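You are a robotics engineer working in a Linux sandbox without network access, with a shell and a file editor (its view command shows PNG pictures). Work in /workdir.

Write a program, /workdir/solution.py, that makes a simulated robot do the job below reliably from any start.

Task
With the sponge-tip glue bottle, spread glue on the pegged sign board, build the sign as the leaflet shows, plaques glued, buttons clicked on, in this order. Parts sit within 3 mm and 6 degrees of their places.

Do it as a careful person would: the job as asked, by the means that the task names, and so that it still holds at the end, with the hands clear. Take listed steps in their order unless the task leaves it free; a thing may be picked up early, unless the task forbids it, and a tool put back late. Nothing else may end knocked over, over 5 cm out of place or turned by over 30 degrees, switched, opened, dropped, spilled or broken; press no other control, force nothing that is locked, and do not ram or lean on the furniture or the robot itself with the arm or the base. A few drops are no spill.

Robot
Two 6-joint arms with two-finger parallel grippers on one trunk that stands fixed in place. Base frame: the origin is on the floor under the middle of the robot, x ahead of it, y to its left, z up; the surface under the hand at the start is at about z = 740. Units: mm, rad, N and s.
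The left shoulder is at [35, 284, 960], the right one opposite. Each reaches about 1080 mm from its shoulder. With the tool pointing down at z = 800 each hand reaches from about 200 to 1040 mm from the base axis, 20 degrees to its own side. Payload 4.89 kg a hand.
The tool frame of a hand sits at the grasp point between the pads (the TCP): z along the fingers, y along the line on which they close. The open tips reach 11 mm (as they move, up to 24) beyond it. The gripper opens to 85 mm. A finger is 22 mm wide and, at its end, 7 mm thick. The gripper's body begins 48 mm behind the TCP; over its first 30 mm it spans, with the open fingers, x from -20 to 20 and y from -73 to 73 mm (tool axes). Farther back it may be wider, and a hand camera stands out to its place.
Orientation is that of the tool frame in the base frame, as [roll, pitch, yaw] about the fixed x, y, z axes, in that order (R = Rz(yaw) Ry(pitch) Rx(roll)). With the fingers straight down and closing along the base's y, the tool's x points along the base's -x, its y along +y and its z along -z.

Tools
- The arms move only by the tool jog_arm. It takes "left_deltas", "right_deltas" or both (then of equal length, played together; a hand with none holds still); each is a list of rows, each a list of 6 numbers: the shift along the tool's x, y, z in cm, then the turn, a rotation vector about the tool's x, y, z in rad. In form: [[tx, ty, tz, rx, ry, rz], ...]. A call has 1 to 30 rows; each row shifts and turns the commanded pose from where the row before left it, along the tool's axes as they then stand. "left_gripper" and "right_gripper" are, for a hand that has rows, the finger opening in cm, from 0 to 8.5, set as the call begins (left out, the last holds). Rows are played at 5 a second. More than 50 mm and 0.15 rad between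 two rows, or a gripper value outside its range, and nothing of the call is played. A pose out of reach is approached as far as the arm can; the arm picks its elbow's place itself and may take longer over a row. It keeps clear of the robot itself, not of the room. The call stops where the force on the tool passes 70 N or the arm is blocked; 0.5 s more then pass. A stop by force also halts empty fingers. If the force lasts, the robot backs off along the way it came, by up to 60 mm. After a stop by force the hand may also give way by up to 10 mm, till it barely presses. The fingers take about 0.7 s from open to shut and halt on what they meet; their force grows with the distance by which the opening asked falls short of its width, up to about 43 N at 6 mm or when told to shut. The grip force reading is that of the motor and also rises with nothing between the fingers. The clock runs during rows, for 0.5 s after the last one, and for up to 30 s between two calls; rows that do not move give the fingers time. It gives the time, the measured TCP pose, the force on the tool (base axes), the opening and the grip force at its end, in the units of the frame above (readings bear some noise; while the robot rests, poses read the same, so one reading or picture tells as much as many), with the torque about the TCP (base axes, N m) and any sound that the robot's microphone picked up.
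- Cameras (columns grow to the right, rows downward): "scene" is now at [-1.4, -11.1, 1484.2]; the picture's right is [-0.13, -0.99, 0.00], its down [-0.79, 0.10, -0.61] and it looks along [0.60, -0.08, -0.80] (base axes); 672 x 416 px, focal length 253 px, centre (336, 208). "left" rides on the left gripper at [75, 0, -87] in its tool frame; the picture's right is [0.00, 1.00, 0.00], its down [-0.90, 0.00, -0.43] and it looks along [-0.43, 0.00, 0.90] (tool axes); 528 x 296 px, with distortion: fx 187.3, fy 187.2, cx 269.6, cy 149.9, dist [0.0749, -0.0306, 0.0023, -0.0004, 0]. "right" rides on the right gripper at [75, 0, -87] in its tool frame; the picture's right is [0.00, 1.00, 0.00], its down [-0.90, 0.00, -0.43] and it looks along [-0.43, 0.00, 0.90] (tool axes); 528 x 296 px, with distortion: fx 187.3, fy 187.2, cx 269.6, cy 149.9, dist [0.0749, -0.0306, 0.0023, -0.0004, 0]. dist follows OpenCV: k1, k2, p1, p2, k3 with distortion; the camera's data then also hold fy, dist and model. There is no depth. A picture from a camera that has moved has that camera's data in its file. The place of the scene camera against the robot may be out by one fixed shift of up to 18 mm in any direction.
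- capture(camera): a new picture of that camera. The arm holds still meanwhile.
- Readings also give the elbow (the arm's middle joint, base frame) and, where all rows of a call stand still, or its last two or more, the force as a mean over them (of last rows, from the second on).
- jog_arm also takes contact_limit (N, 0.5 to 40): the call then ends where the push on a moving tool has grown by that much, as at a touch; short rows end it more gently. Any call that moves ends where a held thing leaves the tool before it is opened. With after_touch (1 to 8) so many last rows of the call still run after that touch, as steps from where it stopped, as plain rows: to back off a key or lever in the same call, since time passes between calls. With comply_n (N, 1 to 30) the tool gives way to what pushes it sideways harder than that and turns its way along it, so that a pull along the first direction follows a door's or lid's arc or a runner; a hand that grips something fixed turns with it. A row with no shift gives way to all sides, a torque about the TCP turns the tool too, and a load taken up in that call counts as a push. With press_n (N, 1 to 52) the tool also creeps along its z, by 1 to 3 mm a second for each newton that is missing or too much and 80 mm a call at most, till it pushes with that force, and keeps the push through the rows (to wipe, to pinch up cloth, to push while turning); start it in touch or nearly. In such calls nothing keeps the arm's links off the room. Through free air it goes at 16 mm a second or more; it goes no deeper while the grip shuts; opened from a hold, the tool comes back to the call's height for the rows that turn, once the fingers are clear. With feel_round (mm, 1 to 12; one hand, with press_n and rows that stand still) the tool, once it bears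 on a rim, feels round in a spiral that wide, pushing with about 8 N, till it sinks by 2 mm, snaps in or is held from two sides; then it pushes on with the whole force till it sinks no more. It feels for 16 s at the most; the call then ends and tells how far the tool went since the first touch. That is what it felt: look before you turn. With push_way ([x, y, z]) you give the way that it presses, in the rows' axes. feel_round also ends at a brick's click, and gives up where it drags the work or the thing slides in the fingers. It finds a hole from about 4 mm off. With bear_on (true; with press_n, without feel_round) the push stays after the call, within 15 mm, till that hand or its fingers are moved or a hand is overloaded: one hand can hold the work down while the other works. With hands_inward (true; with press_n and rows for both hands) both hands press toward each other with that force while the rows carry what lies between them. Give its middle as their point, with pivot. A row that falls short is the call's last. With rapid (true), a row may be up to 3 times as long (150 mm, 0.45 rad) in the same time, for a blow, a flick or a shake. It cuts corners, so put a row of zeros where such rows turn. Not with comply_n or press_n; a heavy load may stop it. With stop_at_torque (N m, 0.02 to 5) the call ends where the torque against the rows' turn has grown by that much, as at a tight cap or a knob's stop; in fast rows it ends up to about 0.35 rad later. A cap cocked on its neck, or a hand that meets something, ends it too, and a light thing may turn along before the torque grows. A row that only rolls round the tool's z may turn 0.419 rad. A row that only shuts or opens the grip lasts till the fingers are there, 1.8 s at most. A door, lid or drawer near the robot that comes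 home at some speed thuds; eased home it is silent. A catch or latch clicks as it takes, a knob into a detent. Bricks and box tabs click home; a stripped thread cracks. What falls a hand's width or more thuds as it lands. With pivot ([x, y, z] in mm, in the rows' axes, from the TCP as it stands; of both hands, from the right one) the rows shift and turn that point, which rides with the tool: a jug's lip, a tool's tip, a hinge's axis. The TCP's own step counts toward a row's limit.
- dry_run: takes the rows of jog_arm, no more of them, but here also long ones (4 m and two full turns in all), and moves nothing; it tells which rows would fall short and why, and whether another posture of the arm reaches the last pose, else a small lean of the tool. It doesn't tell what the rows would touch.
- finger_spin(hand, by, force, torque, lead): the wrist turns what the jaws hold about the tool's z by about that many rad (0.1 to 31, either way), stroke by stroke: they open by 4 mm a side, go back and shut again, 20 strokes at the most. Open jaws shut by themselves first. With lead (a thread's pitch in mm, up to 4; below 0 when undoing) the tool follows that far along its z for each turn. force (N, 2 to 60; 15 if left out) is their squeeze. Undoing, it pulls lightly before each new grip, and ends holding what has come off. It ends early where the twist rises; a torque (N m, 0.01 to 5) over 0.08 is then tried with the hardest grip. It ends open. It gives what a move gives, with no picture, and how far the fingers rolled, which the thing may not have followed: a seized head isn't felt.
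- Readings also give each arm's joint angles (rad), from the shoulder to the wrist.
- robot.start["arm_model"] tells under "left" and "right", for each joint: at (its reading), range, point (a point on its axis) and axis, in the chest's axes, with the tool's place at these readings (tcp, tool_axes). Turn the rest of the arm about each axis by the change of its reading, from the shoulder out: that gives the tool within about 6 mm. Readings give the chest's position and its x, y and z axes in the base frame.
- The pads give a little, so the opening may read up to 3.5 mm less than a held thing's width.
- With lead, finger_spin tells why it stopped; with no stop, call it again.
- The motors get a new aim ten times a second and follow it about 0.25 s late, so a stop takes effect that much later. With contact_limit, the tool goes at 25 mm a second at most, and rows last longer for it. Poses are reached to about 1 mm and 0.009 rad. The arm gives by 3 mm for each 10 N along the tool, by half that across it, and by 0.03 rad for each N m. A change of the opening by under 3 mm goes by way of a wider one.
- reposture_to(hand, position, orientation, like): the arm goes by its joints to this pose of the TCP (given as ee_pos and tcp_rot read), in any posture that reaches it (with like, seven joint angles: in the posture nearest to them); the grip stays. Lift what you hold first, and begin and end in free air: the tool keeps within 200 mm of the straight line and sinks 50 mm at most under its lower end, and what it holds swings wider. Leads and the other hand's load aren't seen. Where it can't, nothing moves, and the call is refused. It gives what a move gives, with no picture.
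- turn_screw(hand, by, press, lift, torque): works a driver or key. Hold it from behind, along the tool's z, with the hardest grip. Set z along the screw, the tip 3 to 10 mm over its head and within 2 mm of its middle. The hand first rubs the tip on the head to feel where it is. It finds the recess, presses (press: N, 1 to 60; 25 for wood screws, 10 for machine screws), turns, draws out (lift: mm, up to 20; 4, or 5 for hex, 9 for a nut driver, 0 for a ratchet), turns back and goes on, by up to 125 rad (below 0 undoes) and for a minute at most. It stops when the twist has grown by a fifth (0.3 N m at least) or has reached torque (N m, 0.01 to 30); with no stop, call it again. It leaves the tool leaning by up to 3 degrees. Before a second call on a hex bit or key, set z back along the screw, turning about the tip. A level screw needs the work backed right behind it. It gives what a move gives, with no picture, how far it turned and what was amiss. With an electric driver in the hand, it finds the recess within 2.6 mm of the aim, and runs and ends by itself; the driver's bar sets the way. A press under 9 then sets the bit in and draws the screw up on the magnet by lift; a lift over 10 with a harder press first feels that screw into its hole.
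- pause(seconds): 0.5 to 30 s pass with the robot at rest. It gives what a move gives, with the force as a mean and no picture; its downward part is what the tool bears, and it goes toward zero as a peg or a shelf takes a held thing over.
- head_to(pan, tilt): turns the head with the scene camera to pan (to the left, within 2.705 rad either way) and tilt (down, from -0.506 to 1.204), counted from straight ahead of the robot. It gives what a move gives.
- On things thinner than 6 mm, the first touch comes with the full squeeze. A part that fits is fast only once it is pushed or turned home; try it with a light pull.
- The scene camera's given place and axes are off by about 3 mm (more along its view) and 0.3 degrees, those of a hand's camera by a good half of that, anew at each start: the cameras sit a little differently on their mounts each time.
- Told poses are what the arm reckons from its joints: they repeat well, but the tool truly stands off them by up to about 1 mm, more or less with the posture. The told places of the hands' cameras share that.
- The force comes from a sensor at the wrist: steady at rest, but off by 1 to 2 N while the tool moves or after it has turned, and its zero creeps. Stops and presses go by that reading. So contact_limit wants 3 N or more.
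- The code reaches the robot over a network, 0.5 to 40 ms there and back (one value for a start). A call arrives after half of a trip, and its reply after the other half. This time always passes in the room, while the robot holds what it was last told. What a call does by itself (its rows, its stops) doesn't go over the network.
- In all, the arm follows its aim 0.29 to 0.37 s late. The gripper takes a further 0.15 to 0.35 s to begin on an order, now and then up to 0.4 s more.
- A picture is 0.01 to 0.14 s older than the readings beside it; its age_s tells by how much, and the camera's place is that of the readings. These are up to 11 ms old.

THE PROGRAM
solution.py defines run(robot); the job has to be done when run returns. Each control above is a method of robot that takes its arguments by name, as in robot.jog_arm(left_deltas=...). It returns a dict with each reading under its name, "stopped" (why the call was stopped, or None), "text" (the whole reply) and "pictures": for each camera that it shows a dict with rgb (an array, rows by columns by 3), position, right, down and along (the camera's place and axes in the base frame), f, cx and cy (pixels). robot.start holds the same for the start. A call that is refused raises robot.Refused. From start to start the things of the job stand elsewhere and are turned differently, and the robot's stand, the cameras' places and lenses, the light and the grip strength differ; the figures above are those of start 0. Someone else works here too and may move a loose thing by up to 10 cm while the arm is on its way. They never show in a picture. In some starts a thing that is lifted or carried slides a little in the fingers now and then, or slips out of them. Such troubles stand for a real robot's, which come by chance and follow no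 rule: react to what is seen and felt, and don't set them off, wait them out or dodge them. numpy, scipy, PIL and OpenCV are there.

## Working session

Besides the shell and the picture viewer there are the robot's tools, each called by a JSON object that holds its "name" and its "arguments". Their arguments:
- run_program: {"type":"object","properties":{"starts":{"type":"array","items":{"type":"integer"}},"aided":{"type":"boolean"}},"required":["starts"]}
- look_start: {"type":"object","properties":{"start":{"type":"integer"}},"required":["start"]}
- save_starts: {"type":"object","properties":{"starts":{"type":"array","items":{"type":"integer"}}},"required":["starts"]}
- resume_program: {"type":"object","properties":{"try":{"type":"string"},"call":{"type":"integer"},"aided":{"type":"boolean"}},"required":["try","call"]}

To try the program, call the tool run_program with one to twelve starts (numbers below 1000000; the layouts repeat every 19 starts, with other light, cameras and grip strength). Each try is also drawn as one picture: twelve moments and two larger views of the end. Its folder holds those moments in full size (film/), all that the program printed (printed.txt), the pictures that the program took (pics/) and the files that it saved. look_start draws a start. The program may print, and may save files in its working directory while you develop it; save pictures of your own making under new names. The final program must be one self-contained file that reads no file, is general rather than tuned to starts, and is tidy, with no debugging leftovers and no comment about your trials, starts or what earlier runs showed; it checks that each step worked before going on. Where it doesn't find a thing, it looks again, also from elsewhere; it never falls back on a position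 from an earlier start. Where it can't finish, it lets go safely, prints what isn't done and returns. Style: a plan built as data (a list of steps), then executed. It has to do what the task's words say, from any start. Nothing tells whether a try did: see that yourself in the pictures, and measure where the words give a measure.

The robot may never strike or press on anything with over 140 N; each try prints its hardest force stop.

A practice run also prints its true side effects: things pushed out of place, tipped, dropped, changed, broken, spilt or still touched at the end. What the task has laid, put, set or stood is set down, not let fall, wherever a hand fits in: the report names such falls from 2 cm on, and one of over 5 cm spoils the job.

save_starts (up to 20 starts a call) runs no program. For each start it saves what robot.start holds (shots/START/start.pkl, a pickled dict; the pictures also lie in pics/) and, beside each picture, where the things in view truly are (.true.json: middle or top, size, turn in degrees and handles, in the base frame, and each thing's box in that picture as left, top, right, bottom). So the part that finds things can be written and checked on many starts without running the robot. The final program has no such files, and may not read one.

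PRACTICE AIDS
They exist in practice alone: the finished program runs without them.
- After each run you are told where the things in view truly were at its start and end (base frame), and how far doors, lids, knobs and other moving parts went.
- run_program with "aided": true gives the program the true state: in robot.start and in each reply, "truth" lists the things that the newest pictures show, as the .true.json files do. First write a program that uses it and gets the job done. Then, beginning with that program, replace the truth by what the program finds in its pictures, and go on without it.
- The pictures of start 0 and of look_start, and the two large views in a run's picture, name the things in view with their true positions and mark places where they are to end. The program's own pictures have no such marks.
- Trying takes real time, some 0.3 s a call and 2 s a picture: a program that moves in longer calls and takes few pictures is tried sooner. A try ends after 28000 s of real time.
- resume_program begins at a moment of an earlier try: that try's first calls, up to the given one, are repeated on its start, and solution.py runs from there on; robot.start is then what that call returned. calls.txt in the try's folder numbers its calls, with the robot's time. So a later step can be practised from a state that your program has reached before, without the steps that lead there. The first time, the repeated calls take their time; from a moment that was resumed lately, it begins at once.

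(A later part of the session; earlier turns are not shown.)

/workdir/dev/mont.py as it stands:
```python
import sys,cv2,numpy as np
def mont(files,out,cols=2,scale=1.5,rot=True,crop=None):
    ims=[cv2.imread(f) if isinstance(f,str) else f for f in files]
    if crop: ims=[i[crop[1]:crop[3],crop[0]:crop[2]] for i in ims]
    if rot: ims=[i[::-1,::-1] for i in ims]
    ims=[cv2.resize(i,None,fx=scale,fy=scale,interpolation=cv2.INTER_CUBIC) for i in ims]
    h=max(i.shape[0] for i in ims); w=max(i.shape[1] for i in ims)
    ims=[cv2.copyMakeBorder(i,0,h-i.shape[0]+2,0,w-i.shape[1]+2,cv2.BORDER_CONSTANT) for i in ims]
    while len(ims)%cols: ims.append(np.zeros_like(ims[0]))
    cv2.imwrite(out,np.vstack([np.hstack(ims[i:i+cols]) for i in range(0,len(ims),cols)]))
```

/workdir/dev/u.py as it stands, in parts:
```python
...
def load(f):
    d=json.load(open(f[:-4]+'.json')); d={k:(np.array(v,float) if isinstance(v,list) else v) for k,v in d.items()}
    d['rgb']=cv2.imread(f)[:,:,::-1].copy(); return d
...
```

View /workdir/v/a.png

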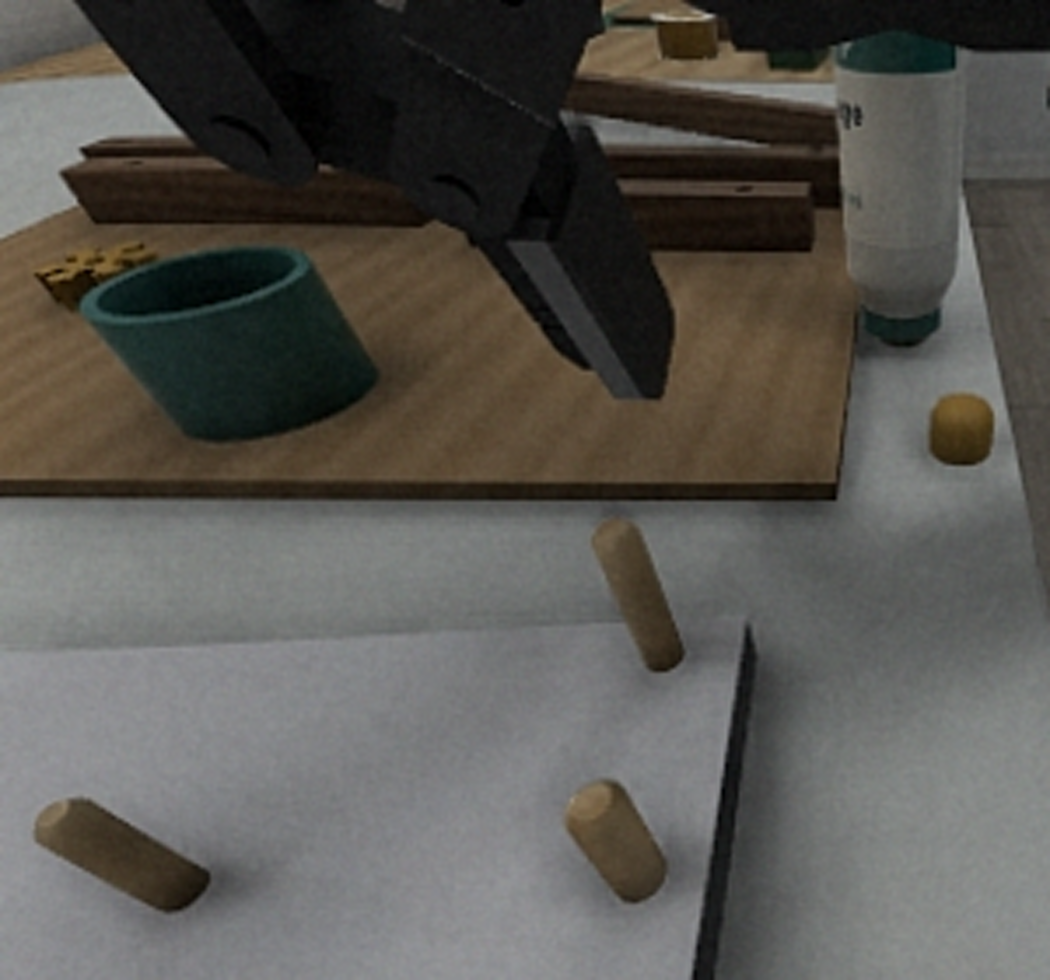

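```bash
cd /workdir && mkdir -p src && cat > src/00_head.py <<'EOF'
"""Glues and builds the HO HO HO sign.

Every thing is found by fitting its known shape to the pictures of the hand cameras. The job is a
list of steps (make_plan) that Job executes one by one, checking each by sight and touch.
Lengths are in mm, angles in rad; a pose is a 4 x 4 matrix.
"""
import itertools
from dataclasses import dataclass, field

import cv2
import numpy as np
from numpy.linalg import inv, norm
from scipy.spatial.transform import Rotation

PI = np.pi
UP = np.array([0.0, 0.0, 1.0])
TABLE_Z = 740.0
MAT_THICKNESS = 6.0


# ---------------------------------------------------------------------------------------------
# Poses
# ---------------------------------------------------------------------------------------------

def shift(x=0.0, y=0.0, z=0.0):
    pose = np.eye(4)
    pose[:3, 3] = x, y, z
    return pose


def turn(x=0.0, y=0.0, z=0.0):
    pose = np.eye(4)
    pose[:3, :3] = cv2.Rodrigues(np.array([x, y, z], float))[0]
    return pose


def motion(six):
    """The pose for a shift and a rotation vector."""
    return shift(*six[:3]) @ turn(*six[3:6])


def rotvec(pose):
    return Rotation.from_matrix(pose[:3, :3]).as_rotvec()


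def apply(pose, points):
    return np.asarray(points, float) @ pose[:3, :3].T + pose[:3, 3]


def place_of(pose):
    return pose[:3, 3].copy()


def moved_to(pose, place):
    return shift(*(np.asarray(place) - pose[:3, 3])) @ pose


def at_height(pose, z):
    return shift(z=z - pose[2, 3]) @ pose


def nudged(pose, six):
    """The pose shifted along, and turned on the spot about, the outer frame's axes."""
    return moved_to(turn(*six[3:6]) @ pose, pose[:3, 3] + six[:3])


def offset(start, end):
    """The nudge that leads from one pose to another."""
    return np.r_[end[:3, 3] - start[:3, 3], rotvec(end @ inv(start))]


def yaw_of(pose):
    return np.arctan2(pose[1, 0], pose[0, 0])


def tilt_of(pose):
    return np.arccos(np.clip(pose[2, 2], -1, 1))


def gap(a, b):
    """Level distance between two poses."""
    return norm(a[:2, 3] - b[:2, 3])


def unit(vectors):
    vectors = np.asarray(vectors, float)
    return vectors / (norm(vectors, axis=-1, keepdims=True) + 1e-9)


def wrap(angle, period=2 * PI):
    return (angle + period / 2) % period - period / 2


EOF
cat > src/10_shapes.py <<'EOF'
# ---------------------------------------------------------------------------------------------
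# Shapes
# ---------------------------------------------------------------------------------------------

# A sample of an edge: its place, its direction, the normals of the two faces that meet there, the
# way out of the coloured side, the height of the wall it borders and the length it stands for.
# A sharp edge shows even where both faces do; a tinted one borders the colour that the shape is
# sought by; a painted one lies flat on a face.
EDGE = np.dtype([("at", float, 3), ("along", float, 3), ("face1", float, 3), ("face2", float, 3),
                 ("out", float, 3), ("wall", float), ("length", float),
                 ("sharp", bool), ("tinted", bool), ("painted", bool)])


def edge_samples(at, along, face1, face2, length, out=None, wall=0.0, sharp=True, tinted=True,
                 painted=False):
    edges = np.zeros(len(at), EDGE)
    out = unit(np.add(face1, face2)) if out is None else out
    values = at, along, face1, face2, out, wall, length, sharp, tinted, painted
    for name, value in zip(EDGE.names, values):
        edges[name] = value
    return edges


class Shape:
    """Edge samples for fitting, and solids (pose, lower corner, upper corner, test) for hiding."""

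    def __init__(self, edges, solids=()):
        self.edges, self.solids = edges, list(solids)

    def __add__(self, other):
        return Shape(np.concatenate([self.edges, other.edges]), self.solids + other.solids)

    def placed(self, pose):
        edges = self.edges.copy()
        edges["at"] = apply(pose, edges["at"])
        for name in ("along", "face1", "face2", "out"):
            edges[name] = edges[name] @ pose[:3, :3].T
        return Shape(edges, [(pose @ own, *rest) for own, *rest in self.solids])

    def untinted(self):
        edges = self.edges.copy()
        edges["tinted"] = False
        return Shape(edges, self.solids)

    def hides(self, points, eye, steps=np.geomspace(1.5, 60, 14)):
        """Which of the points the shape hides from the eye."""
        probes = points[:, None] + steps[:, None] * unit(eye - points)[:, None]
        probes, inside = probes.reshape(-1, 3), np.zeros(len(points) * len(steps), bool)
        for pose, low, high, test in self.solids:
            local = (probes - pose[:3, 3]) @ pose[:3, :3]
            near = np.flatnonzero((local[:, 0] > low[0]) & (local[:, 0] < high[0]))
            near = near[((local[near] > low) & (local[near] < high)).all(1)]
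            inside[near] |= test(local[near])
        return inside.reshape(len(points), len(steps)).any(1)

    def seen_from(self, eye):
        """The samples that show from the eye, and which of them bound the sought colour."""
        edges = self.edges
        sight = eye - edges["at"]
        front1, front2 = ((edges[face] * sight).sum(1) > 0 for face in ("face1", "face2"))
        outline = front1 != front2
        shown = np.flatnonzero(outline | (front1 & edges["sharp"]))
        shown = shown[~self.hides(edges["at"][shown] + 0.3 * edges["out"][shown], eye)]
        return edges[shown], (edges["tinted"] & (outline | edges["painted"]))[shown]


def join(shapes):
    first, *rest = shapes
    return sum(rest, first)


def spaced(start, end, spacing):
    """Evenly spaced points inside a segment, and their spacing."""
    start, end = np.asarray(start, float), np.asarray(end, float)
    count = max(1, round(norm(end - start) / spacing))
    return start + np.outer((np.arange(count) + 0.5) / count, end - start), norm(end - start) / count


def rounded_box(width, depth, radius=0.0, centre=(0, 0), corner_points=7):
    """A counter-clockwise outline."""
    points = []
    for quarter, (sx, sy) in enumerate(((1, 1), (-1, 1), (-1, -1), (1, -1))):
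        for angle in (quarter + np.linspace(0, 1, corner_points if radius else 1)) * PI / 2:
            points.append((sx * (width / 2 - radius) + radius * np.cos(angle),
                           sy * (depth / 2 - radius) + radius * np.sin(angle)))
    points = np.array(points) + centre
    return points[norm(points - np.roll(points, 1, 0), axis=1) > 1e-6]


def prism(outline, height, cutouts=(), spacing=2.0):
    """An outline with cut-outs, extruded along z about its middle."""
    edges = []
    for loop in [np.asarray(outline, float)] + [np.asarray(c, float)[::-1] for c in cutouts]:
        for start, end in zip(loop, np.roll(loop, -1, 0)):
            along = unit([*(end - start), 0])
            for side in (1, -1):
                at, length = spaced([*start, side * height / 2], [*end, side * height / 2], spacing)
                edges.append(edge_samples(at, along, side * UP, np.cross(along, UP), length,
                                          wall=height))
    high = np.r_[np.abs(outline).max(0), height / 2]
    mask = np.zeros((4 * high[1::-1] * 2 + 2).astype(int), np.uint8)
    cv2.fillPoly(mask, [np.int32((np.asarray(loop) + high[:2]) * 4 * 16)
                        for loop in (outline, *cutouts)], 1, shift=4)
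    mask = cv2.erode(mask, np.ones((3, 3)), borderValue=0) > 0

    def test(points):
        return mask[tuple(np.rint((points + high)[:, 1::-1] * 4).astype(int).T)]
    return Shape(np.concatenate(edges), [(np.eye(4), -high, high, test)])


def lathe(profile, sharp=(), bands=None, facets=24, spacing=2.0):
    """A profile of (radius, z) points, running upwards on the outside, turned about z.

    sharp lists the points that form a visible rim. Where only some stretches of z have the sought
    colour, bands lists them.
    """
    profile = np.array(profile, float)
    angles = np.arange(facets) * 2 * PI / facets

    def around(radial, axial, lead=0.0):
        return np.c_[radial * np.cos(angles + lead), radial * np.sin(angles + lead),
                     np.full(facets, axial)]

    def tinted(z):
        return bands is None or any(low <= z <= high for low, high in bands)

    slopes = unit(np.diff(profile, axis=0))
    normals = slopes[:, ::-1] * (1, -1)
    edges = []
    for start, end, slope, normal in zip(profile, profile[1:], slopes, normals):
        points, length = spaced(start, end, spacing)
        for point in points if normal[0] > 0.05 else ():
            edges.append(edge_samples(
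                around(*point), around(*slope), around(*normal, -PI / facets),
                around(*normal, PI / facets), length, sharp=False, tinted=tinted(point[1])))
    for i, (radius, z) in list(enumerate(profile))[1:-1]:
        border = int(tinted(z - 0.1)) - int(tinted(z + 0.1))
        edges.append(edge_samples(
            around(radius, z), around(1, 0, PI / 2), around(*normals[i - 1]), around(*normals[i]),
            2 * PI * radius / facets, border * UP if border else None,
            sharp=i in sharp or border != 0, tinted=tinted(z), painted=border != 0))
    high, low = profile.max(0), profile[:, 1].min()
    mask = np.zeros((int((high[1] - low) * 4) + 2, int(high[0] * 6) + 2), np.uint8)
    cv2.fillPoly(mask, [np.int32((profile - (0, low)) * 4 * 16)], 1, shift=4)
    mask = cv2.erode(mask, np.ones((3, 3))) > 0

    def test(points):
        return mask[np.rint((points[:, 2] - low) * 4).astype(int),
                    np.rint(norm(points[:, :2], axis=1) * 4).astype(int)]
    corners = np.array([-high[0], -high[0], low]), np.array([high[0], high[0], high[1]])
    return Shape(np.concatenate(edges), [(np.eye(4), *corners, test)])


EOF
cat > src/30_view.py <<'EOF'
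# ---------------------------------------------------------------------------------------------
# Pictures
# ---------------------------------------------------------------------------------------------

def ramp(values, zero, one):
    return np.clip((values - zero) / (one - zero), 0, 1)


def sample(image, pixels, how=cv2.INTER_LINEAR):
    """The image's values at an array (rows, columns, 2) of pixel positions."""
    return cv2.remap(image, pixels.astype(np.float32), None, how, borderMode=cv2.BORDER_REPLICATE)


class View:
    """A white-balanced picture with its camera. A hand's view also knows where its gripper is."""

    def __init__(self, picture, mount=np.eye(4), tool=None, opening=None):
        self.told = shift(*picture["position"])
        self.told[:3, :3] = Rotation.from_matrix(
            np.array([picture["right"], picture["down"], picture["along"]]).T).as_matrix()
        self.mount, self.tool = mount, tool
        self.focal = np.array([picture["f"], picture.get("fy", picture["f"])])
        self.centre = np.array([picture["cx"], picture["cy"]])
        self.dist = np.array(picture.get("dist", np.zeros(5)), float)
        image = cv2.GaussianBlur(np.asarray(picture["rgb"], np.float32), (0, 0), 0.7)
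        peak = image.max(2)
        grey = (image.min(2) > 0.83 * peak) & (peak > 0.55 * np.percentile(peak, 97))
        self.image = image / np.median(image[grey] if grey.any() else peak.reshape(-1, 1), 0)
        self.clear = np.zeros(peak.shape, np.float32)
        self.clear[3:-3, 3:-3] = 1
        self.cues = {}
        if tool is not None:
            for low, high in gripper_boxes(opening, with_wrist=False):
                self.cover(apply(tool, list(itertools.product(*zip(low, high)))))

    @property
    def camera(self):
        return self.told @ self.mount

    def to_pixels(self, points):
        """Projects points given in the camera's frame; those outside the lens land far away."""
        depth = np.maximum(points[..., 2], 1.0)
        x, y = points[..., 0] / depth, points[..., 1] / depth
        k1, k2, p1, p2, k3 = self.dist
        r2 = np.minimum(x * x + y * y, 3.0)
        radial = 1 + r2 * (k1 + r2 * (k2 + r2 * k3))
        skew = np.clip(2 * (p1 * y + p2 * x), -0.1, 0.1)
        return np.stack([x * (radial + skew) + p2 * r2, y * (radial + skew) + p1 * r2],
                        -1) * self.focal + self.centre

    def project(self, points):
        return self.to_pixels(apply(inv(self.camera), points))

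    def point_at(self, pixel, z):
        """Where the ray of a pixel meets a height."""
        matrix = np.diag([*self.focal, 1.0])
        matrix[:2, 2] = self.centre
        flat = cv2.undistortPoints(np.array([[pixel]], float), matrix, self.dist).ravel()
        ray, eye = self.camera[:3, :3] @ [*flat, 1], place_of(self.camera)
        return eye + ray * (z - eye[2]) / min(ray[2], -0.05)

    def cover(self, points):
        """Marks the hull of the points as hiding whatever lies behind it."""
        hull = cv2.convexHull(np.int32(np.clip(self.project(points), -3000, 3000)))
        cv2.fillConvexPoly(self.clear, hull, 0)
        cv2.polylines(self.clear, [hull], True, 0, 5)

    def cue(self, name):
        """How much each pixel looks like a material, from 0 to 1."""
        if name not in self.cues:
            red, green, blue = np.moveaxis(self.image + 0.04, 2, 0)
            self.cues[name] = CUES[name](np.log(red / green), np.log(green / blue),
                                         self.image.mean(2)).astype(np.float32)
        return self.cues[name]


# Materials by redness (log red/green), yellowness (log green/blue) and brightness.
CUES = {
    "red": lambda r, y, light: ramp(r - y, 0.35, 0.9),
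    "green": lambda r, y, light: ramp(r, -0.05, -0.4) * ramp(y + 0.2 * r, -0.02, 0.08),
    "teal": lambda r, y, light: ramp(r, -0.05, -0.35) * ramp(y + 0.2 * r, 0.2, 0.1),
    "gold": lambda r, y, light: ramp(y, 0.47, 0.72) * ramp(r, 0.0, 0.12),
    "walnut": lambda r, y, light: (ramp(r, 0.08, 0.2) * ramp(r - y, -0.12, 0.0)
                                   * ramp(r - y, 0.5, 0.3) * ramp(light, 0.85, 0.65)),
    "dowel": lambda r, y, light: ramp(r + y, 0.05, 0.45),
    "light": lambda r, y, light: np.log(light + 0.1) * 3.5,
    "white": lambda r, y, light: ramp(np.hypot(r, y), 0.2, 0.1) * ramp(light, 0.45, 0.7),
}


class Sighting:
    """The edges of a shape as one view should show them, and their matches in that view."""

    def __init__(self, view, shape, pose, cue, behind=()):
        """With a cue, only the borders of that colour are used. behind lists (shape, pose) pairs
        of things that may hide some of the edges."""
        eye = apply(inv(pose), place_of(view.camera))
        edges, bounding = shape.seen_from(eye)
        edges = edges[bounding] if cue else edges
        self.view, self.cue, self.full_length = view, cue, 1e-9
        if len(edges):
            pixels, _, scale, stretch = self.lay(edges, inv(view.camera) @ pose)
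            keep = sample(view.clear, pixels[None])[0] > 0.99
            for other, where in behind:
                keep[keep] = ~other.hides(apply(inv(where) @ pose, edges["at"][keep]),
                                          apply(inv(where), place_of(view.camera)),
                                          np.arange(3.0, 110, 4))
            share = np.minimum(edges["length"] * stretch / 2.5, 1.5)
            self.full_length += share.sum()
            wall = edges["wall"] * scale * (edges["face2"] * unit(eye - edges["at"])).sum(1)
            trust = np.where((wall > 0.3) & (wall < 3) & (cue is None), 0.1, 1.0)
            edges, share, trust = edges[keep], share[keep], trust[keep]
        else:
            share = trust = np.zeros(0)
        self.edges, self.share, self.trust = edges, share, trust

    def lay(self, edges, in_camera):
        """Pixels, outward normals, pixels per mm, and pixels per mm along each edge."""
        rotation = in_camera[:3, :3].T
        points = apply(in_camera, edges["at"])
        pixels = self.view.to_pixels(points)
        along = self.view.to_pixels(points + edges["along"] @ rotation) - pixels
        out = self.view.to_pixels(points + edges["out"] @ rotation) - pixels
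        normals = unit(along[:, ::-1] * (1, -1))
        normals *= np.sign((normals * out).sum(1))[:, None]
        return pixels, normals, self.view.focal[0] / np.maximum(points[:, 2], 1), norm(along, axis=1)

    def match(self, in_camera, reach):
        """Seeks each edge within reach pixels along its normal."""
        pixels, self.normals, _, _ = self.lay(self.edges, in_camera)
        half = 2 if self.cue else 1
        count = int(np.ceil(2 * reach)) + 1
        steps = np.arange(-count - half, count + half + 1) * 0.5
        line = pixels[:, None] + steps[:, None] * self.normals[:, None]
        side = 0.7 * (self.normals[:, ::-1] * (1, -1))[:, None]
        image = self.view.cue(self.cue) if self.cue else self.view.image
        profile = sum(sample(image, line + s * side, cv2.INTER_CUBIC) for s in (-1, 1)) / 2
        step = profile[:, :-2 * half] - profile[:, 2 * half:]
        step, steps = step if self.cue else norm(step, axis=2), steps[half + 1:-half - 1]
        before, here, after = step[:, :-2], step[:, 1:-1], step[:, 2:]
        peaks = np.where((here >= before) & (here > after), np.maximum(here, 0), 0)
        appeal = np.minimum(peaks, 0.8) if self.cue else np.sqrt(peaks)
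        best = np.arange(len(pixels)), (appeal * np.exp(-0.7 * (steps / reach) ** 2)).argmax(1)
        bend = np.minimum(before[best] - 2 * here[best] + after[best], -1e-6)
        found = steps[best[1]] + np.clip(0.25 * (before[best] - after[best]) / bend, -0.3, 0.3)
        self.targets = pixels + found[:, None] * self.normals
        self.strength = ramp(peaks[best], *((0.08, 0.4) if self.cue else (0.03, 0.12)))
        self.weights = self.strength * self.share * self.trust

    def misses(self, in_camera):
        pixels = self.view.to_pixels(apply(in_camera, self.edges["at"]))
        return ((pixels - self.targets) * self.normals).sum(1)

    def support(self, in_camera):
        """The length of edge that the picture bears out."""
        close = ramp(np.abs(self.misses(in_camera)), *((1.8, 0.8) if self.cue else (1.0, 0.4)))
        return (self.strength * self.share * close).sum()


def adjust(sightings, in_cameras, spread, reaches, start=None):
    """Robust least squares: finds the numbers for which in_cameras(numbers), the shape's pose in
    each camera, lays the edges on the pictures. spread is how far each number may be from zero."""
    spread = np.asarray(spread, float)
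    numbers = np.zeros(len(spread)) if start is None else start

    def misses(at):
        return np.concatenate([s.misses(pose) for s, pose in zip(sightings, in_cameras(at))])

    for reach in reaches if sightings else ():
        for sighting, pose in zip(sightings, in_cameras(numbers)):
            sighting.match(pose, reach)
        weights = np.concatenate([s.weights for s in sightings]) / (0.3 + 0.25 * reach) ** 2
        miss = misses(numbers)
        slopes = np.array([misses(numbers + 1e-3 * row) - miss for row in np.diag(spread)]).T / 1e-3
        change = np.zeros(len(spread))
        for tolerance in reach * np.array([1.0, 0.5, 0.3, 0.25]):
            weighted = slopes.T * (weights / (1 + ((miss + slopes @ change) / tolerance) ** 2))
            change = -np.linalg.solve(weighted @ slopes + np.eye(len(spread)),
                                      weighted @ miss + numbers / spread)
        numbers = numbers + change * spread
    return numbers


@dataclass
class Fit:
    pose: np.ndarray
    score: float    # the share of the edges in view that the pictures bear out
    seen: float     # how much of the shape the views show together, 1 for one whole view


def fit(views, shape, pose, spread, reaches, cue=None, behind=(), start=None):
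    """Fits a shape to the views, within spread (along and about the base axes) of a pose."""
    numbers = np.zeros(6) if start is None else offset(pose, start)
    sightings = [Sighting(view, shape, nudged(pose, numbers), cue, behind) for view in views]
    sightings = [s for s in sightings if len(s.edges) > 3]
    cameras = [inv(s.view.camera) for s in sightings]

    def in_cameras(at):
        moved = nudged(pose, at)
        return [camera @ moved for camera in cameras]

    numbers = adjust(sightings, in_cameras, spread, reaches, numbers)
    support = sum(s.support(p) for s, p in zip(sightings, in_cameras(numbers)))
    return Fit(nudged(pose, numbers), support / (sum(s.share.sum() for s in sightings) + 1e-9),
               sum(s.share.sum() / s.full_length for s in sightings))


EOF
cat > src/20_gripper.py <<'EOF'
# ---------------------------------------------------------------------------------------------
# The gripper's shape, in the tool frame
# ---------------------------------------------------------------------------------------------

WIDE_OPEN = 85.0
CAMERA_IN_TOOL = np.array([75.0, 0.0, -87.0])


def tip_reach(opening):
    """How far the fingertips stand beyond the TCP; they swing on links 57.5 mm long."""
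    return np.sqrt(57.5 ** 2 - (opening / 2 - 5.7) ** 2) - 33.2


def gripper_boxes(opening, with_wrist=True):
    """Lower and upper corners of boxes that enclose the gripper; the two pads come first."""
    y, tip = opening / 2, tip_reach(opening)
    finger = [(11, y, y + 7.5, tip - 38, tip),
              (9, y + 7, y + 14.5, tip - 38, tip - 6.5),
              (19.5, y + 1, y + 15, tip - 54, tip - 38),
              (14, y + 14, y + 38, tip - 66, tip - 42),
              (19.5, y / 2 + 1, y + 10, -62, tip - 52),
              (14, y + 10, y / 2 + 58, -90, tip - 64)]
    boxes = [((-x, min(side * y0, side * y1), z0), (x, max(side * y0, side * y1), z1))
             for x, y0, y1, z0, z1 in finger for side in (1, -1)]
    boxes.append(((-20, -40, -100), (20, 40, -58)))
    boxes.append(((-20, -20, -60), (20, 20, -47)))
    if with_wrist:
        boxes += [((-55, -45, -200), (45, 45, -80)), ((40, -26, -125), (100, 26, -80))]
    return np.array(boxes, float)


EOF
cat > dev/lib.py <<'EOF'
import glob,sys,pickle,json,time
sys.path.insert(0,'/workdir/dev')
_src=''.join(open(f).read() for f in sorted(glob.glob('/workdir/src/[0-9]*.py')))
open('/workdir/dev/sol.py','w').write(_src)
from sol import *
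import sol
from mont import mont
np.set_printoptions(precision=2,suppress=True,linewidth=170)
def mkview(c,mount=np.eye(4)):
    T=shift(*c['p']); T[:3,:3]=c['R']; return View(c,mount,T,c['w'])
def truth(s): return json.load(open(f'/workdir/shots/{s%19}/pics/000_scene.true.json'))['things']
def draw(view,items,scale=3,crop=None,cue=None,mask=True):
    im=np.clip(view.image[:,:,::-1]*185,0,255) if cue is None else np.dstack([np.clip(view.cue(cue),0,1)*255]*3)
    im=np.ascontiguousarray(im.astype(np.uint8))
    if mask: im[view.clear<.5,0]=np.maximum(im[view.clear<.5,0],90)
    im=cv2.resize(im,None,fx=scale,fy=scale,interpolation=cv2.INTER_CUBIC); allp=[]
    for shape,pose in items:
        e,b=shape.seen_from(apply(inv(pose),place_of(view.camera)))
        px=(view.project(apply(pose,e['at']))+.5)*scale-.5; allp.append(px)
        for p,bb in zip(np.rint(px).astype(int),b):
            if 0<=p[0]<im.shape[1] and 0<=p[1]<im.shape[0]: im[p[1]:p[1]+1+(scale>4),p[0]:p[0]+1+(scale>4)]=(255,255,0) if bb else (255,0,255)
    if crop:
        c=np.vstack(allp[:1]).mean(0); im=cv2.getRectSubPix(im,crop,tuple(map(float,np.clip(np.rint(c),0,[im.shape[1]-1,im.shape[0]-1]))))
    return im
EOF
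cat > dev/pegs.py <<'EOF'
from lib import *
from scipy.optimize import least_squares
def peg(h,r=2.5): return lathe([(0,0),(r,0),(r,h-1.5),(r-1,h),(0,h)],spacing=2.5)
def groups(q):
    v,u1,u2,vs,ur,vr,uc,vc,h1,hs,hr,hc,th,r=q
    return [(s*u,k*v,h1) for k in(-1,0,1) for u in(u1,u2) for s in(-1,1)]+[(0,s*vs,hs) for s in(-1,1)]+[(a*ur,b*vr,hr) for a in(-1,1) for b in(-1,1)]+[(a*uc,b*vc,hc) for a in(-1,1) for b in(-1,1)]
def board(q): return join([peg(h,q[-1]).placed(shift(x,y,0)) for x,y,h in groups(q)])
q0=np.array([90,12,42,45,40,147,72,147,18,9,18,30,12,2.5])
for s in (0,5,6,8,13,17):
  V=pickle.load(open(f'runs/005_start{s}/views.pkl','rb'))
  t=[t for t in truth(s) if 'board' in t['name']][0]; B0=shift(*t['centre'][:2],752)@turn(z=np.radians(t['yaw']))
  for vs in (V[6:10],V[10:14]):
    views=[mkview(c) for c in vs]; q=q0.copy(); x=np.zeros(12); sp=np.array([5,5,2,.003,.003,.03,2,2,2,.004,.004,.004]); intr=np.zeros(3)
    ic=lambda x:[inv(v.told@motion(x[6:]))@nudged(B0,x[:6]) for v in views]
    for it in range(5):
        sh=board(q)
        for v in views: v.mount=motion(x[6:])
        S=[Sighting(v,sh,nudged(B0,x[:6]),'dowel' if it<1 else None) for v in views]
        x=adjust(S,ic,sp,(6,4,2) if it<1 else (1.5,1.5),x)
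        if it==0: continue
        G=np.array(groups(q)); base=[s_.edges['at'].copy() for s_ in S]; idx=[norm(b[:,None,:2]-G[:,:2],axis=2).argmin(1) for b in base]
        def res(z):
            G2=np.array(groups(z[12:26])); o=[]
            for s_,b,i,T in zip(S,base,idx,ic(z[:12])):
                s_.view.focal=np.array([187.3,187.2])+z[26]; s_.view.centre=np.array([269.6,149.9])+z[27:]
                P=b.copy(); P[:,:2]=G2[i,:2]+(b[:,:2]-G[i,:2])*z[25]/q[-1]; P[:,2]*=G2[i,2]/G[i,2]; s_.edges['at']=P
                o.append(s_.misses(T)*np.sqrt(s_.weights))
            return np.r_[np.concatenate(o),z[:12]/sp*.3,(z[12:26]-q0)*.01,z[26:]*.1]
        z=least_squares(res,np.r_[x,q,intr],loss='soft_l1',f_scale=.3,x_scale=np.r_[sp,np.ones(17)]).x; x,q,intr=z[:12],z[12:26],z[26:]
    print(s,q,intr,'z',round(752+x[2],1),x[6:9],x[9:]*1000,'%.2f'%np.median(np.abs(res(z))))
mont([draw(views[i],[(board(q),nudged(B0,x[:6]))],3) for i in (0,)],'v/a.png',1,1)
EOF
time python3 dev/pegs.py
```

```text
0 [ 94.76  11.83  42.59  47.25  40.26 148.09  72.46 144.07  16.07   5.29  18.92  27.41  12.     2.64] [-2.6  -0.69 -0.5 ] z 755.3 [0.36 1.19 4.69] [ 5.05 -6.38 15.27] 0.14
0 [ 95.05  11.93  42.72  47.62  40.39 148.28  73.14 149.69  16.66   4.8   19.21  32.52  12.     2.63] [-2.04 -0.23 -1.55] z 754.8 [ 0.08  0.49 -0.5 ] [ 5.1   2.6  -1.22] 0.10
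5 [ 93.03  11.68  41.83  46.42  39.54 145.11  71.16 141.15  16.33   5.6   18.65  32.75  12.     2.59] [-1.09 -0.21 -1.11] z 755.3 [0.32 1.45 4.96] [-0.3  -0.44  6.11] 0.12
5 [ 92.18  11.59  41.47  46.13  39.19 143.84  70.49 139.89  15.89   5.83  18.55  31.8   12.     2.55] [-1.76 -0.23 -1.12] z 753.7 [-0.45  0.12  5.93] [ 6.6   6.19 -8.63] 0.12
6 [ 92.24  11.57  41.46  45.96  39.21 143.87  70.55 139.97  16.     5.15  18.29  28.97  12.     2.56] [-1.72 -0.04 -1.14] z 754.5 [ 2.2  -1.05  6.21] [-1.    4.92 -3.23] 0.12
6 [ 91.92  11.56  41.32  45.99  39.07 143.34  70.29 139.47  16.18   6.46  18.67  30.67  12.     2.6 ] [-2.75 -0.08 -1.86] z 753.0 [ 1.98 -0.7  10.29] [ 3.45 -3.86  8.18] 0.12
8 [ 93.26  11.65  41.89  46.62  39.58 145.36  71.28 141.49  15.89   4.25  18.81  35.76  12.     2.55] [-0.74 -0.33 -0.81] z 754.8 [-0.27 -0.4   4.  ] [ 3.99  2.59 -3.12] 0.11
8 [ 92.93  11.66  41.83  46.45  39.45 145.05  71.4  142.91  16.06   6.23  18.4   33.2   12.     2.54] [-2.2  -0.12 -1.71] z 754.3 [ 0.53 -4.43  0.96] [ 4.84  2.67 -0.31] 0.10
13 [ 94.36  11.82  42.42  47.16  40.15 147.27  72.62 149.3   16.88   7.03  18.59  25.59  12.     2.57] [-1.32 -0.58 -2.48] z 755.4 [ 1.69 -1.8  -2.94] [ 3.79 -0.8   0.65] 0.11
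13 [ 93.58  11.76  42.03  46.77  39.73 145.9   71.76 142.76  16.53   6.3   18.92  30.59  12.     2.6 ] [-2.05 -0.43 -1.33] z 753.9 [ 0.98 -1.46  6.39] [ 0.89 -2.77  3.86] 0.11
17 [ 92.4   11.55  41.55  46.13  39.33 144.25  70.7  140.29  15.1    4.06  18.2   27.25  12.     2.5 ] [-0.42 -0.25 -0.5 ] z 754.3 [ 0.6  -0.46  3.18] [ 0.16 -0.36  2.25] 0.12
17 [ 91.21  11.46  41.01  45.61  38.77 142.33  69.73 138.48  16.18   4.72  18.4   27.79  12.     2.53] [-0.08 -0.28 -0.34] z 753.2 [ 0.17 -0.97  2.46] [-0.13 -0.56 -1.18] 0.12
real	0m12.005s
user	0m21.415s
sys	0m0.134s
```

View /workdir/v/a.png

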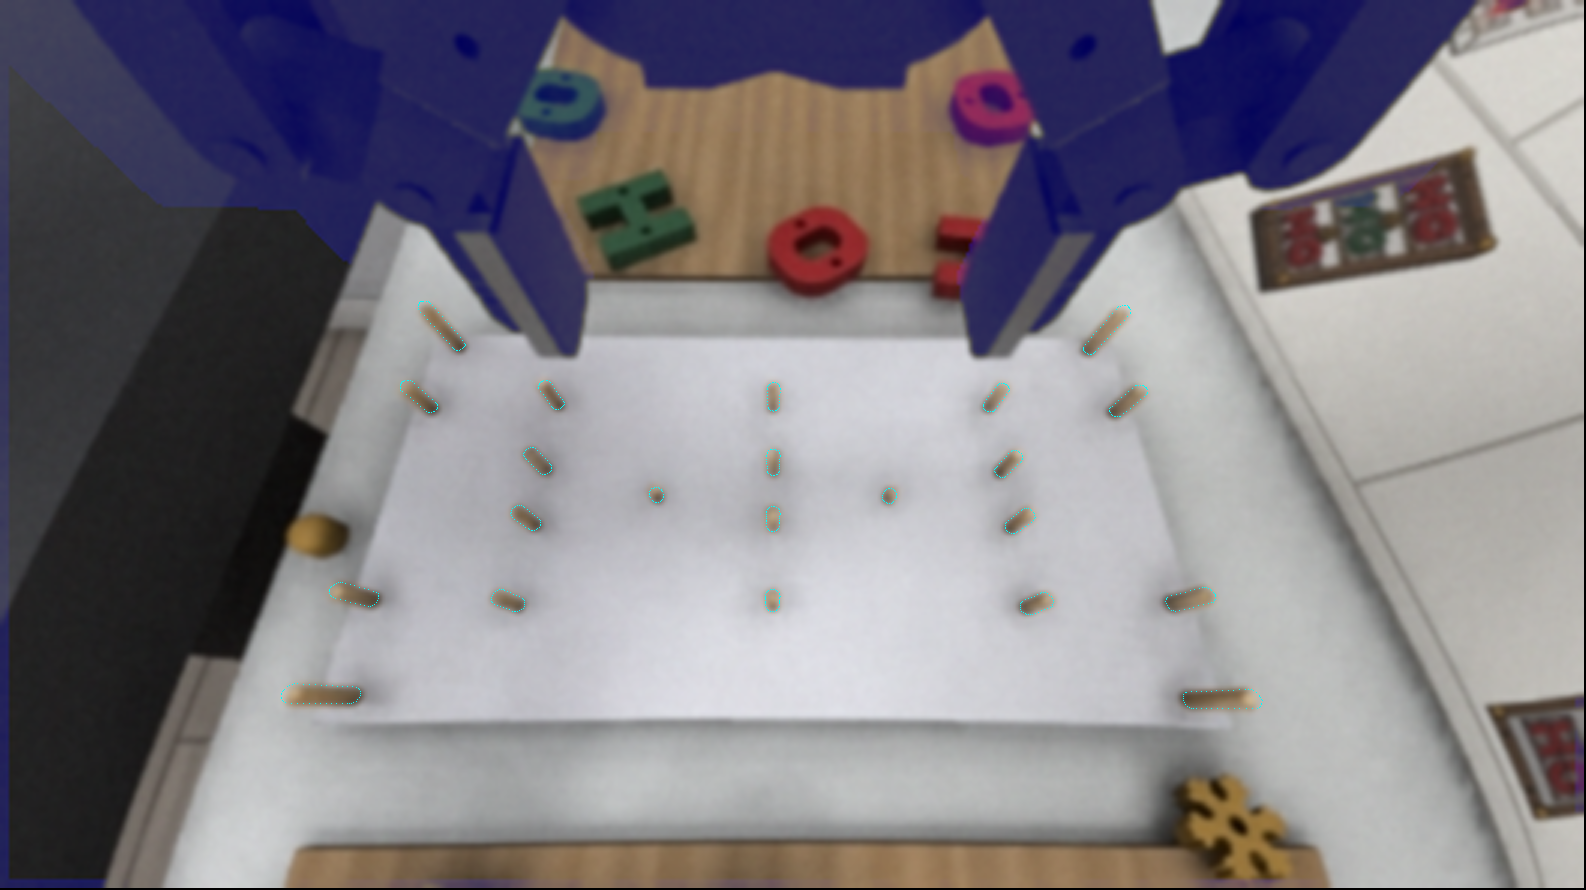

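```bash
cd /workdir && cat > src/20_gripper.py <<'EOF'
# ---------------------------------------------------------------------------------------------
# The gripper's shape, in the tool frame
# ---------------------------------------------------------------------------------------------

WIDE_OPEN = 85.0
CAMERA_IN_TOOL = np.array([75.0, 0.0, -87.0])
CORNERS = np.array(list(itertools.product((-1, 1), repeat=3)))


def tip_reach(opening):
    """How far the fingertips stand beyond the TCP; they swing on links 57.5 mm long."""
    return np.sqrt(57.5 ** 2 - (opening / 2 - 5.7) ** 2) - 33.2


def gripper_boxes(opening):
    """Pose and half sizes of boxes round the gripper: the pads first, wrist and camera last."""
    y, tip = opening / 2, tip_reach(opening)
    bars = [((y + 3.75, tip - 38), (y + 3.75, tip), 11, 3.75),
            ((y + 10.5, tip - 38), (y + 10.5, tip - 6.5), 9, 3.75),
            ((y + 7.5, tip - 52), (y + 7.5, tip - 38), 14, 7),
            ((y + 7.5, tip - 43), (y + 33, tip - 55), 14, 6),
            ((13, -77), (y + 6, tip - 46), 19.5, 7),
            ((y / 5 + 55, -88), (y + 28, tip - 48), 14, 7.5)]
    boxes = []
    for start, end, half_width, half_thickness in bars:
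        middle, (dy, dz) = np.add(start, end) / 2, np.subtract(end, start)
        for side in (1, -1):
            boxes.append((shift(0, side * middle[0], middle[1]) @ turn(-np.arctan2(side * dy, dz)),
                          (half_width, half_thickness, np.hypot(dy, dz) / 2)))
    return boxes + [(shift(z=-70), (20, 20, 22)), (shift(z=-90), (30, 40, 20)),
                    (shift(-5, 0, -140), (50, 45, 60)), (shift(68, 0, -103), (28, 26, 22))]


def clearance(tool, opening, points):
    """The least distance between the gripper and any of the points."""
    local = apply(inv(tool), points)
    local = local[norm(local - (0, 0, -70), axis=1) < 170]
    least = 60.0
    for pose, half in gripper_boxes(opening) if len(local) else ():
        beyond = np.abs((local - pose[:3, 3]) @ pose[:3, :3]) - half
        least = min(least, (norm(np.maximum(beyond, 0), axis=1) + np.minimum(beyond.max(1), 0)).min())
    return least


EOF
python3 - <<'EOF'
import re
s=open('/workdir/src/30_view.py').read()
s=s.replace('''            for low, high in gripper_boxes(opening, with_wrist=False):
                self.cover(apply(tool, list(itertools.product(*zip(low, high)))))''','''            for pose, half in gripper_boxes(opening)[:-2]:
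                self.cover(apply(tool @ pose, CORNERS * half))''')
open('/workdir/src/30_view.py','w').write(s)
s=open('/workdir/dev/pegs.py').read()
s=s.replace("q0=np.array([90,12,42,45,40,147,72,147,18,9,18,30,12,2.5])","q0=np.array([94,12,42,47,40,147,72,143,17,8,19,30,12,2.5]); WQ=np.full(14,.01); WQ[[0,5]]=100; WI=float(sys.argv[1])")
s=s.replace("(z[12:26]-q0)*.01,z[26:]*.1","(z[12:26]-q0)*WQ,z[26:]*WI")
s=s.replace("    print(s,q,","""    pads=join([prism(rounded_box(22,7.5),37.5,spacing=1.5).placed(shift(0,sg*(vs[0]['w']/2+3.75),tip_reach(vs[0]['w'])-18.75)) for sg in (1,-1)])
    pads.edges=pads.edges[pads.edges['at'][:,2]>0]
    for sg in (1,-1):
      for xx,yy in ((-1,0),(1,0),(1,1)):
        at,l=spaced([11*xx,sg*(vs[0]['w']/2+7.5*yy),-15],[11*xx,sg*(vs[0]['w']/2+7.5*yy),10],1.5)
        pads=pads+Shape(edge_samples(at,UP,[xx,0,0],[0,sg*(2*yy-1),0],l))
    fv=[View(c) for c in vs]; tl=[v.tool for v in views]
    FS=[Sighting(v,pads,t_,None) for v,t_ in zip(fv,tl)]
    f=adjust(FS,lambda y:[inv(v.told@motion(np.r_[y,x[9:]]))@t_ for v,t_ in zip(fv,tl)],[3,3,3],(3,2,1.5,1.5),x[6:9].copy())
    print(s,'fing-board',f-x[6:9],q[[1,2,3,4,6,7,8,9,10,11,13]],""")
open('/workdir/dev/pegs.py','w').write(s)
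EOF
python3 dev/pegs.py .1 | cut -c35-;python3 dev/pegs.py 100
```

```text
 11.74  42.25  46.87  39.96  71.89 142.82  16.05   5.26  18.71  27.41   2.64] [-1.41 -0.61 -0.18] z 755.0 [0.37 0.62 5.4 ] [ 2.25 -5.96 14.47] 0.15
 11.82  42.28  47.14  39.97  71.94 142.87  16.58   4.62  18.78  27.64   2.72] [-0.76 -0.24 -0.4 ] z 754.6 [0.13 1.05 0.35] [ 2.63  2.37 -1.14] 0.14
 11.8   42.29  46.96  40.02  71.97 142.81  16.65   5.86  18.46  26.9    2.63] [-1.47 -0.17 -1.1 ] z 755.8 [0.22 1.88 2.39] [-0.61  0.29  6.14] 0.13
 11.81  42.32  47.06  40.03  71.95 142.71  16.25   5.68  18.61  27.24   2.63] [-1.03 -0.13 -1.09] z 754.7 [-0.45  0.77 -0.29] [  5.37   6.78 -10.12] 0.13
 11.79  42.28  46.84  40.03  71.96 142.68  16.28   5.19  18.21  26.81   2.63] [-1.27 -0.01 -1.23] z 755.4 [ 2.2  -0.68  0.56] [-2.39  5.24 -3.3 ] 0.13
 11.78  42.25  47.03  40.02  71.94 142.6   17.32   6.74  18.8   27.52   2.67] [-1.8 -0.1 -1.6] z 754.1 [1.86 0.01 3.14] [ 0.77 -3.24  6.88] 0.13
 11.76  42.26  47.04  39.98  71.94 142.71  16.18   4.27  18.41  27.16   2.6 ] [-1.51 -0.25 -1.15] z 755.2 [-0.27 -0.55  2.51] [ 3.45  3.05 -3.6 ] 0.13
 11.81  42.32  47.03  39.95  71.98 142.92  16.3    6.08  18.71  27.3    2.66] [-1.59 -0.02 -1.2 ] z 754.9 [ 0.49 -2.81 -3.23] [ 6.52  3.46 -1.32] 0.14
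[ 11.77  42.26  47.07  40.    71.92 142.8   16.5    6.37  18.08  27.01   2.68] [-1.44 -0.38 -1.24] z 755.6 [ 1.89 -0.5  -2.33] [ 3.06 -0.66  1.33] 0.13
[ 11.81  42.23  47.01  39.98  71.94 142.67  17.14   6.49  18.88  27.36   2.66] [-1.37 -0.39 -1.12] z 754.1 [ 1.01 -0.97  4.24] [ 0.65 -2.65  3.35] 0.13
[ 11.74  42.27  46.95  40.06  71.98 142.73  15.52   4.14  18.13  26.97   2.56] [-0.95 -0.25 -1.1 ] z 755.2 [ 0.51 -0.21 -0.87] [0.96 0.08 1.39] 0.13
[ 11.81  42.31  47.06  40.04  72.03 142.79  16.75   5.21  18.55  27.37   2.65] [-0.21 -0.21 -1.21] z 754.8 [ 0.09 -0.49 -5.7 ] [ 0.7   0.07 -2.01] 0.13
0 fing-board [-0.21  1.13  1.08] [ 11.75  42.25  46.85  39.95  71.95 142.95  16.08   5.52  18.75  27.49   2.64] [-0. -0.  0.] z 754.7 [0.86 0.52 3.98] [ 1.06 -4.81 12.39] 0.15
0 fing-board [-0.38  0.64  0.92] [ 11.81  42.28  47.09  39.97  71.95 142.89  16.58   4.91  18.93  27.76   2.72] [-0. -0. -0.] z 754.4 [ 0.33  1.18 -0.47] [ 1.31  2.7  -1.39] 0.14
5 fing-board [-0.02 -0.87  0.9 ] [ 11.79  42.28  46.95  40.    71.95 142.86  16.68   5.86  18.65  27.16   2.63] [ 0. -0. -0.] z 755.6 [0.35 2.2  0.74] [-4.58  0.56  5.7 ] 0.13
5 fing-board [-0.14 -0.41  0.03] [ 11.81  42.29  47.06  39.99  71.88 142.68  16.3    5.54  18.8   27.52   2.63] [ 0. -0. -0.] z 754.6 [-0.34  1.26 -1.52] [  2.02   6.94 -10.01] 0.13
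6 fing-board [-0.18 -0.51  0.51] [ 11.79  42.25  46.81  40.    71.9  142.66  16.31   4.92  18.44  27.2    2.63] [ 0. -0. -0.] z 755.2 [ 2.24 -0.1  -0.93] [-5.94  5.09 -3.29] 0.13
6 fing-board [ 0.19 -0.62  0.06] [ 11.77  42.22  47.01  39.97  71.86 142.6   17.34   6.71  19.02  27.96   2.68] [ 0. -0. -0.] z 753.9 [1.99 0.67 1.06] [-4.34 -3.32  6.96] 0.13
8 fing-board [-0.23  0.01  0.86] [ 11.75  42.25  47.03  39.96  71.9  142.7   16.19   4.09  18.69  27.48   2.6 ] [ 0. -0. -0.] z 755.0 [-0.04 -0.13  0.82] [-0.36  3.29 -4.11] 0.13
8 fing-board [ 0.09 -0.54  0.55] [ 11.8   42.31  47.02  39.94  71.94 142.9   16.36   6.04  18.96  27.66   2.66] [ 0.  0. -0.] z 754.7 [ 0.51 -2.25 -5.05] [ 3.    3.46 -1.63] 0.13
13 fing-board [-0.13 -0.47  1.18] [ 11.77  42.24  47.05  39.96  71.87 142.79  16.51   6.35  18.4   27.4    2.68] [ 0. -0. -0.] z 755.5 [ 2.25  0.14 -4.08] [-0.5  -0.29  0.79] 0.14
13 fing-board [-0.42  0.09 -0.5 ] [ 11.8   42.21  47.    39.96  71.9  142.67  17.12   6.44  19.1   27.55   2.67] [ 0. -0. -0.] z 753.9 [ 1.33 -0.57  2.69] [-3.09 -2.06  2.59] 0.14
17 fing-board [-0.01  0.82  1.83] [ 11.73  42.25  46.92  40.05  71.92 142.68  15.5    4.05  18.31  27.27   2.56] [ 0. -0. -0.] z 755.1 [ 0.72  0.37 -2.02] [-2.01  0.46  1.04] 0.13
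17 fing-board [-0.02 -0.97  0.64] [ 11.79  42.25  47.06  39.97  71.86 142.58  16.74   4.36  18.55  27.73   2.64] [ 0. -0. -0.] z 754.7 [ 0.27  0.33 -5.98] [-1.96  0.46 -2.95] 0.13
```

```bash
cd /workdir && cat >> dev/lib.py <<'EOF'
from u import load
def fileview(f,w=85,mount=np.eye(4)):
    c=load(f); v=View(c); C=shift(*CAMERA_IN_TOOL); C[:3,:3]=np.array([[0,1,0],[-.903,0,-.4297],[-.4297,0,.903]]).T
    return View(c,mount,v.told@inv(C),w)
EOF
cat > dev/pegs2.py <<'EOF'
from lib import *
from scipy.optimize import least_squares
def peg(h,r=2.5): return lathe([(0,0),(r,0),(r,h-1.5),(r-1,h),(0,h)],spacing=2.5)
G=[(s*u,k*94,18) for k in(-1,0,1) for u in(11.75,42.25) for s in(-1,1)]+[(0,s*47,8) for s in(-1,1)]+[(a*40,b*147,19) for a in(-1,1) for b in(-1,1)]+[(a*72,b*143,28) for a in(-1,1) for b in(-1,1)]
sh=join([peg(h).placed(shift(x,y,0)) for x,y,h in G])+prism(rounded_box(160,310),14,spacing=4).placed(shift(z=-7)).untinted()
B0=shift(441,24,754)@turn(z=np.radians(-86)); ims=[]
for n in ('032','035','037','043','049','051'):
    v=fileview(f'runs/003_start14/pics/{n}_right.png')
    sp=[3,3,3,.01,.01,.02]
    f=fit([v],sh,B0,sp,(6,4,2),'dowel'); f=fit([v],sh,B0,sp,(2,1.5,1.5),start=f.pose); print(n,offset(B0,f.pose)*[1,1,1,1e3,1e3,1e3],f.score)
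    if n in('043','051','049'):
        for g in {'043':[(0,47,8),(42.25,0,18)],'051':[(72,-143,28),(40,-147,19),(42.25,-94,18)],'049':[(42.25,0,18)]}[n]:
            ims.append(draw(v,[(peg(g[2]),f.pose@shift(*g[:2])),(sh,f.pose)],8,(520,440)))
mont(ims,'v/a.png',3,1)
# intrinsics with free poses
S=[];T=[]
for s in (0,5,6,8,13):
  V=pickle.load(open(f'runs/005_start{s}/views.pkl','rb'))
  t=[t for t in truth(s) if 'board' in t['name']][0]; B0=shift(*t['centre'][:2],754)@turn(z=np.radians(t['yaw']))
  for c in V[10:14]:
    v=mkview(c); sp=[4,4,4,.02,.02,.02]
    f=fit([v],sh,B0,sp,(7,4,2),'dowel'); f=fit([v],sh,B0,sp,(2,1.5,1.5),start=f.pose)
    s_=Sighting(v,sh,f.pose,None); T.append(inv(v.camera)@f.pose); s_.match(T[-1],1.5); S.append(s_)
    s_.weights*=(np.abs(s_.edges['along'][:,2])>.99)|(s_.edges['wall']>0)
def res(z):
    o=[]
    for i,(s_,t) in enumerate(zip(S,T)):
        s_.view.focal=np.array([187.3,187.2])+z[:2]; s_.view.centre=np.array([269.6,149.9])+z[2:4]; s_.view.dist=np.array([0.0749,-0.0306,0.0023,-0.0004,0])+np.r_[z[4:8]/100,0]
        o.append(s_.misses(t@motion(z[8+6*i:14+6*i]*[1,1,1,.01,.01,.01]))*np.sqrt(s_.weights))
    return np.r_[np.concatenate(o),z[:8]*W]
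for W in ([100]*8,[0]*4+[100]*4,[0]*8):
    r=least_squares(res,np.zeros(8+6*len(S)),loss='soft_l1',f_scale=.2); print(r.x[:8],r.cost)
EOF
time python3 dev/pegs2.py
```

```text
032 [ 2.47  1.65 -3.28  1.65 -0.13 -4.11] 0.894384554759406
035 [ 2.55  1.75 -3.2  -1.28  0.14 -3.17] 0.9138044328306769
037 [ 2.44  1.86 -2.45  1.94 -2.37 -3.35] 0.7989284398344332
043 [ 2.94  1.83 -0.7   4.94  3.15 -2.22] 0.7473743783538941
049 [ 1.59 -0.6  -0.98  8.54  3.57 -3.05] 0.7938140295823445
051 [ 2.22 -2.2  -1.04  4.96  4.26 -8.49] 0.6455613873473344
[ 0.15 -0.   -0.   -0.    0.    0.    0.06  0.01] 166.6670825805177
[-0.27 -0.74 -0.63 -0.26 -0.    0.   -0.    0.  ] 158.1158935649016
[-1.41 -1.73 -0.6  -1.53 -0.62  0.42 -0.1   0.  ] 157.51053333387352
real	0m15.484s
user	0m22.239s
sys	0m0.337s
```

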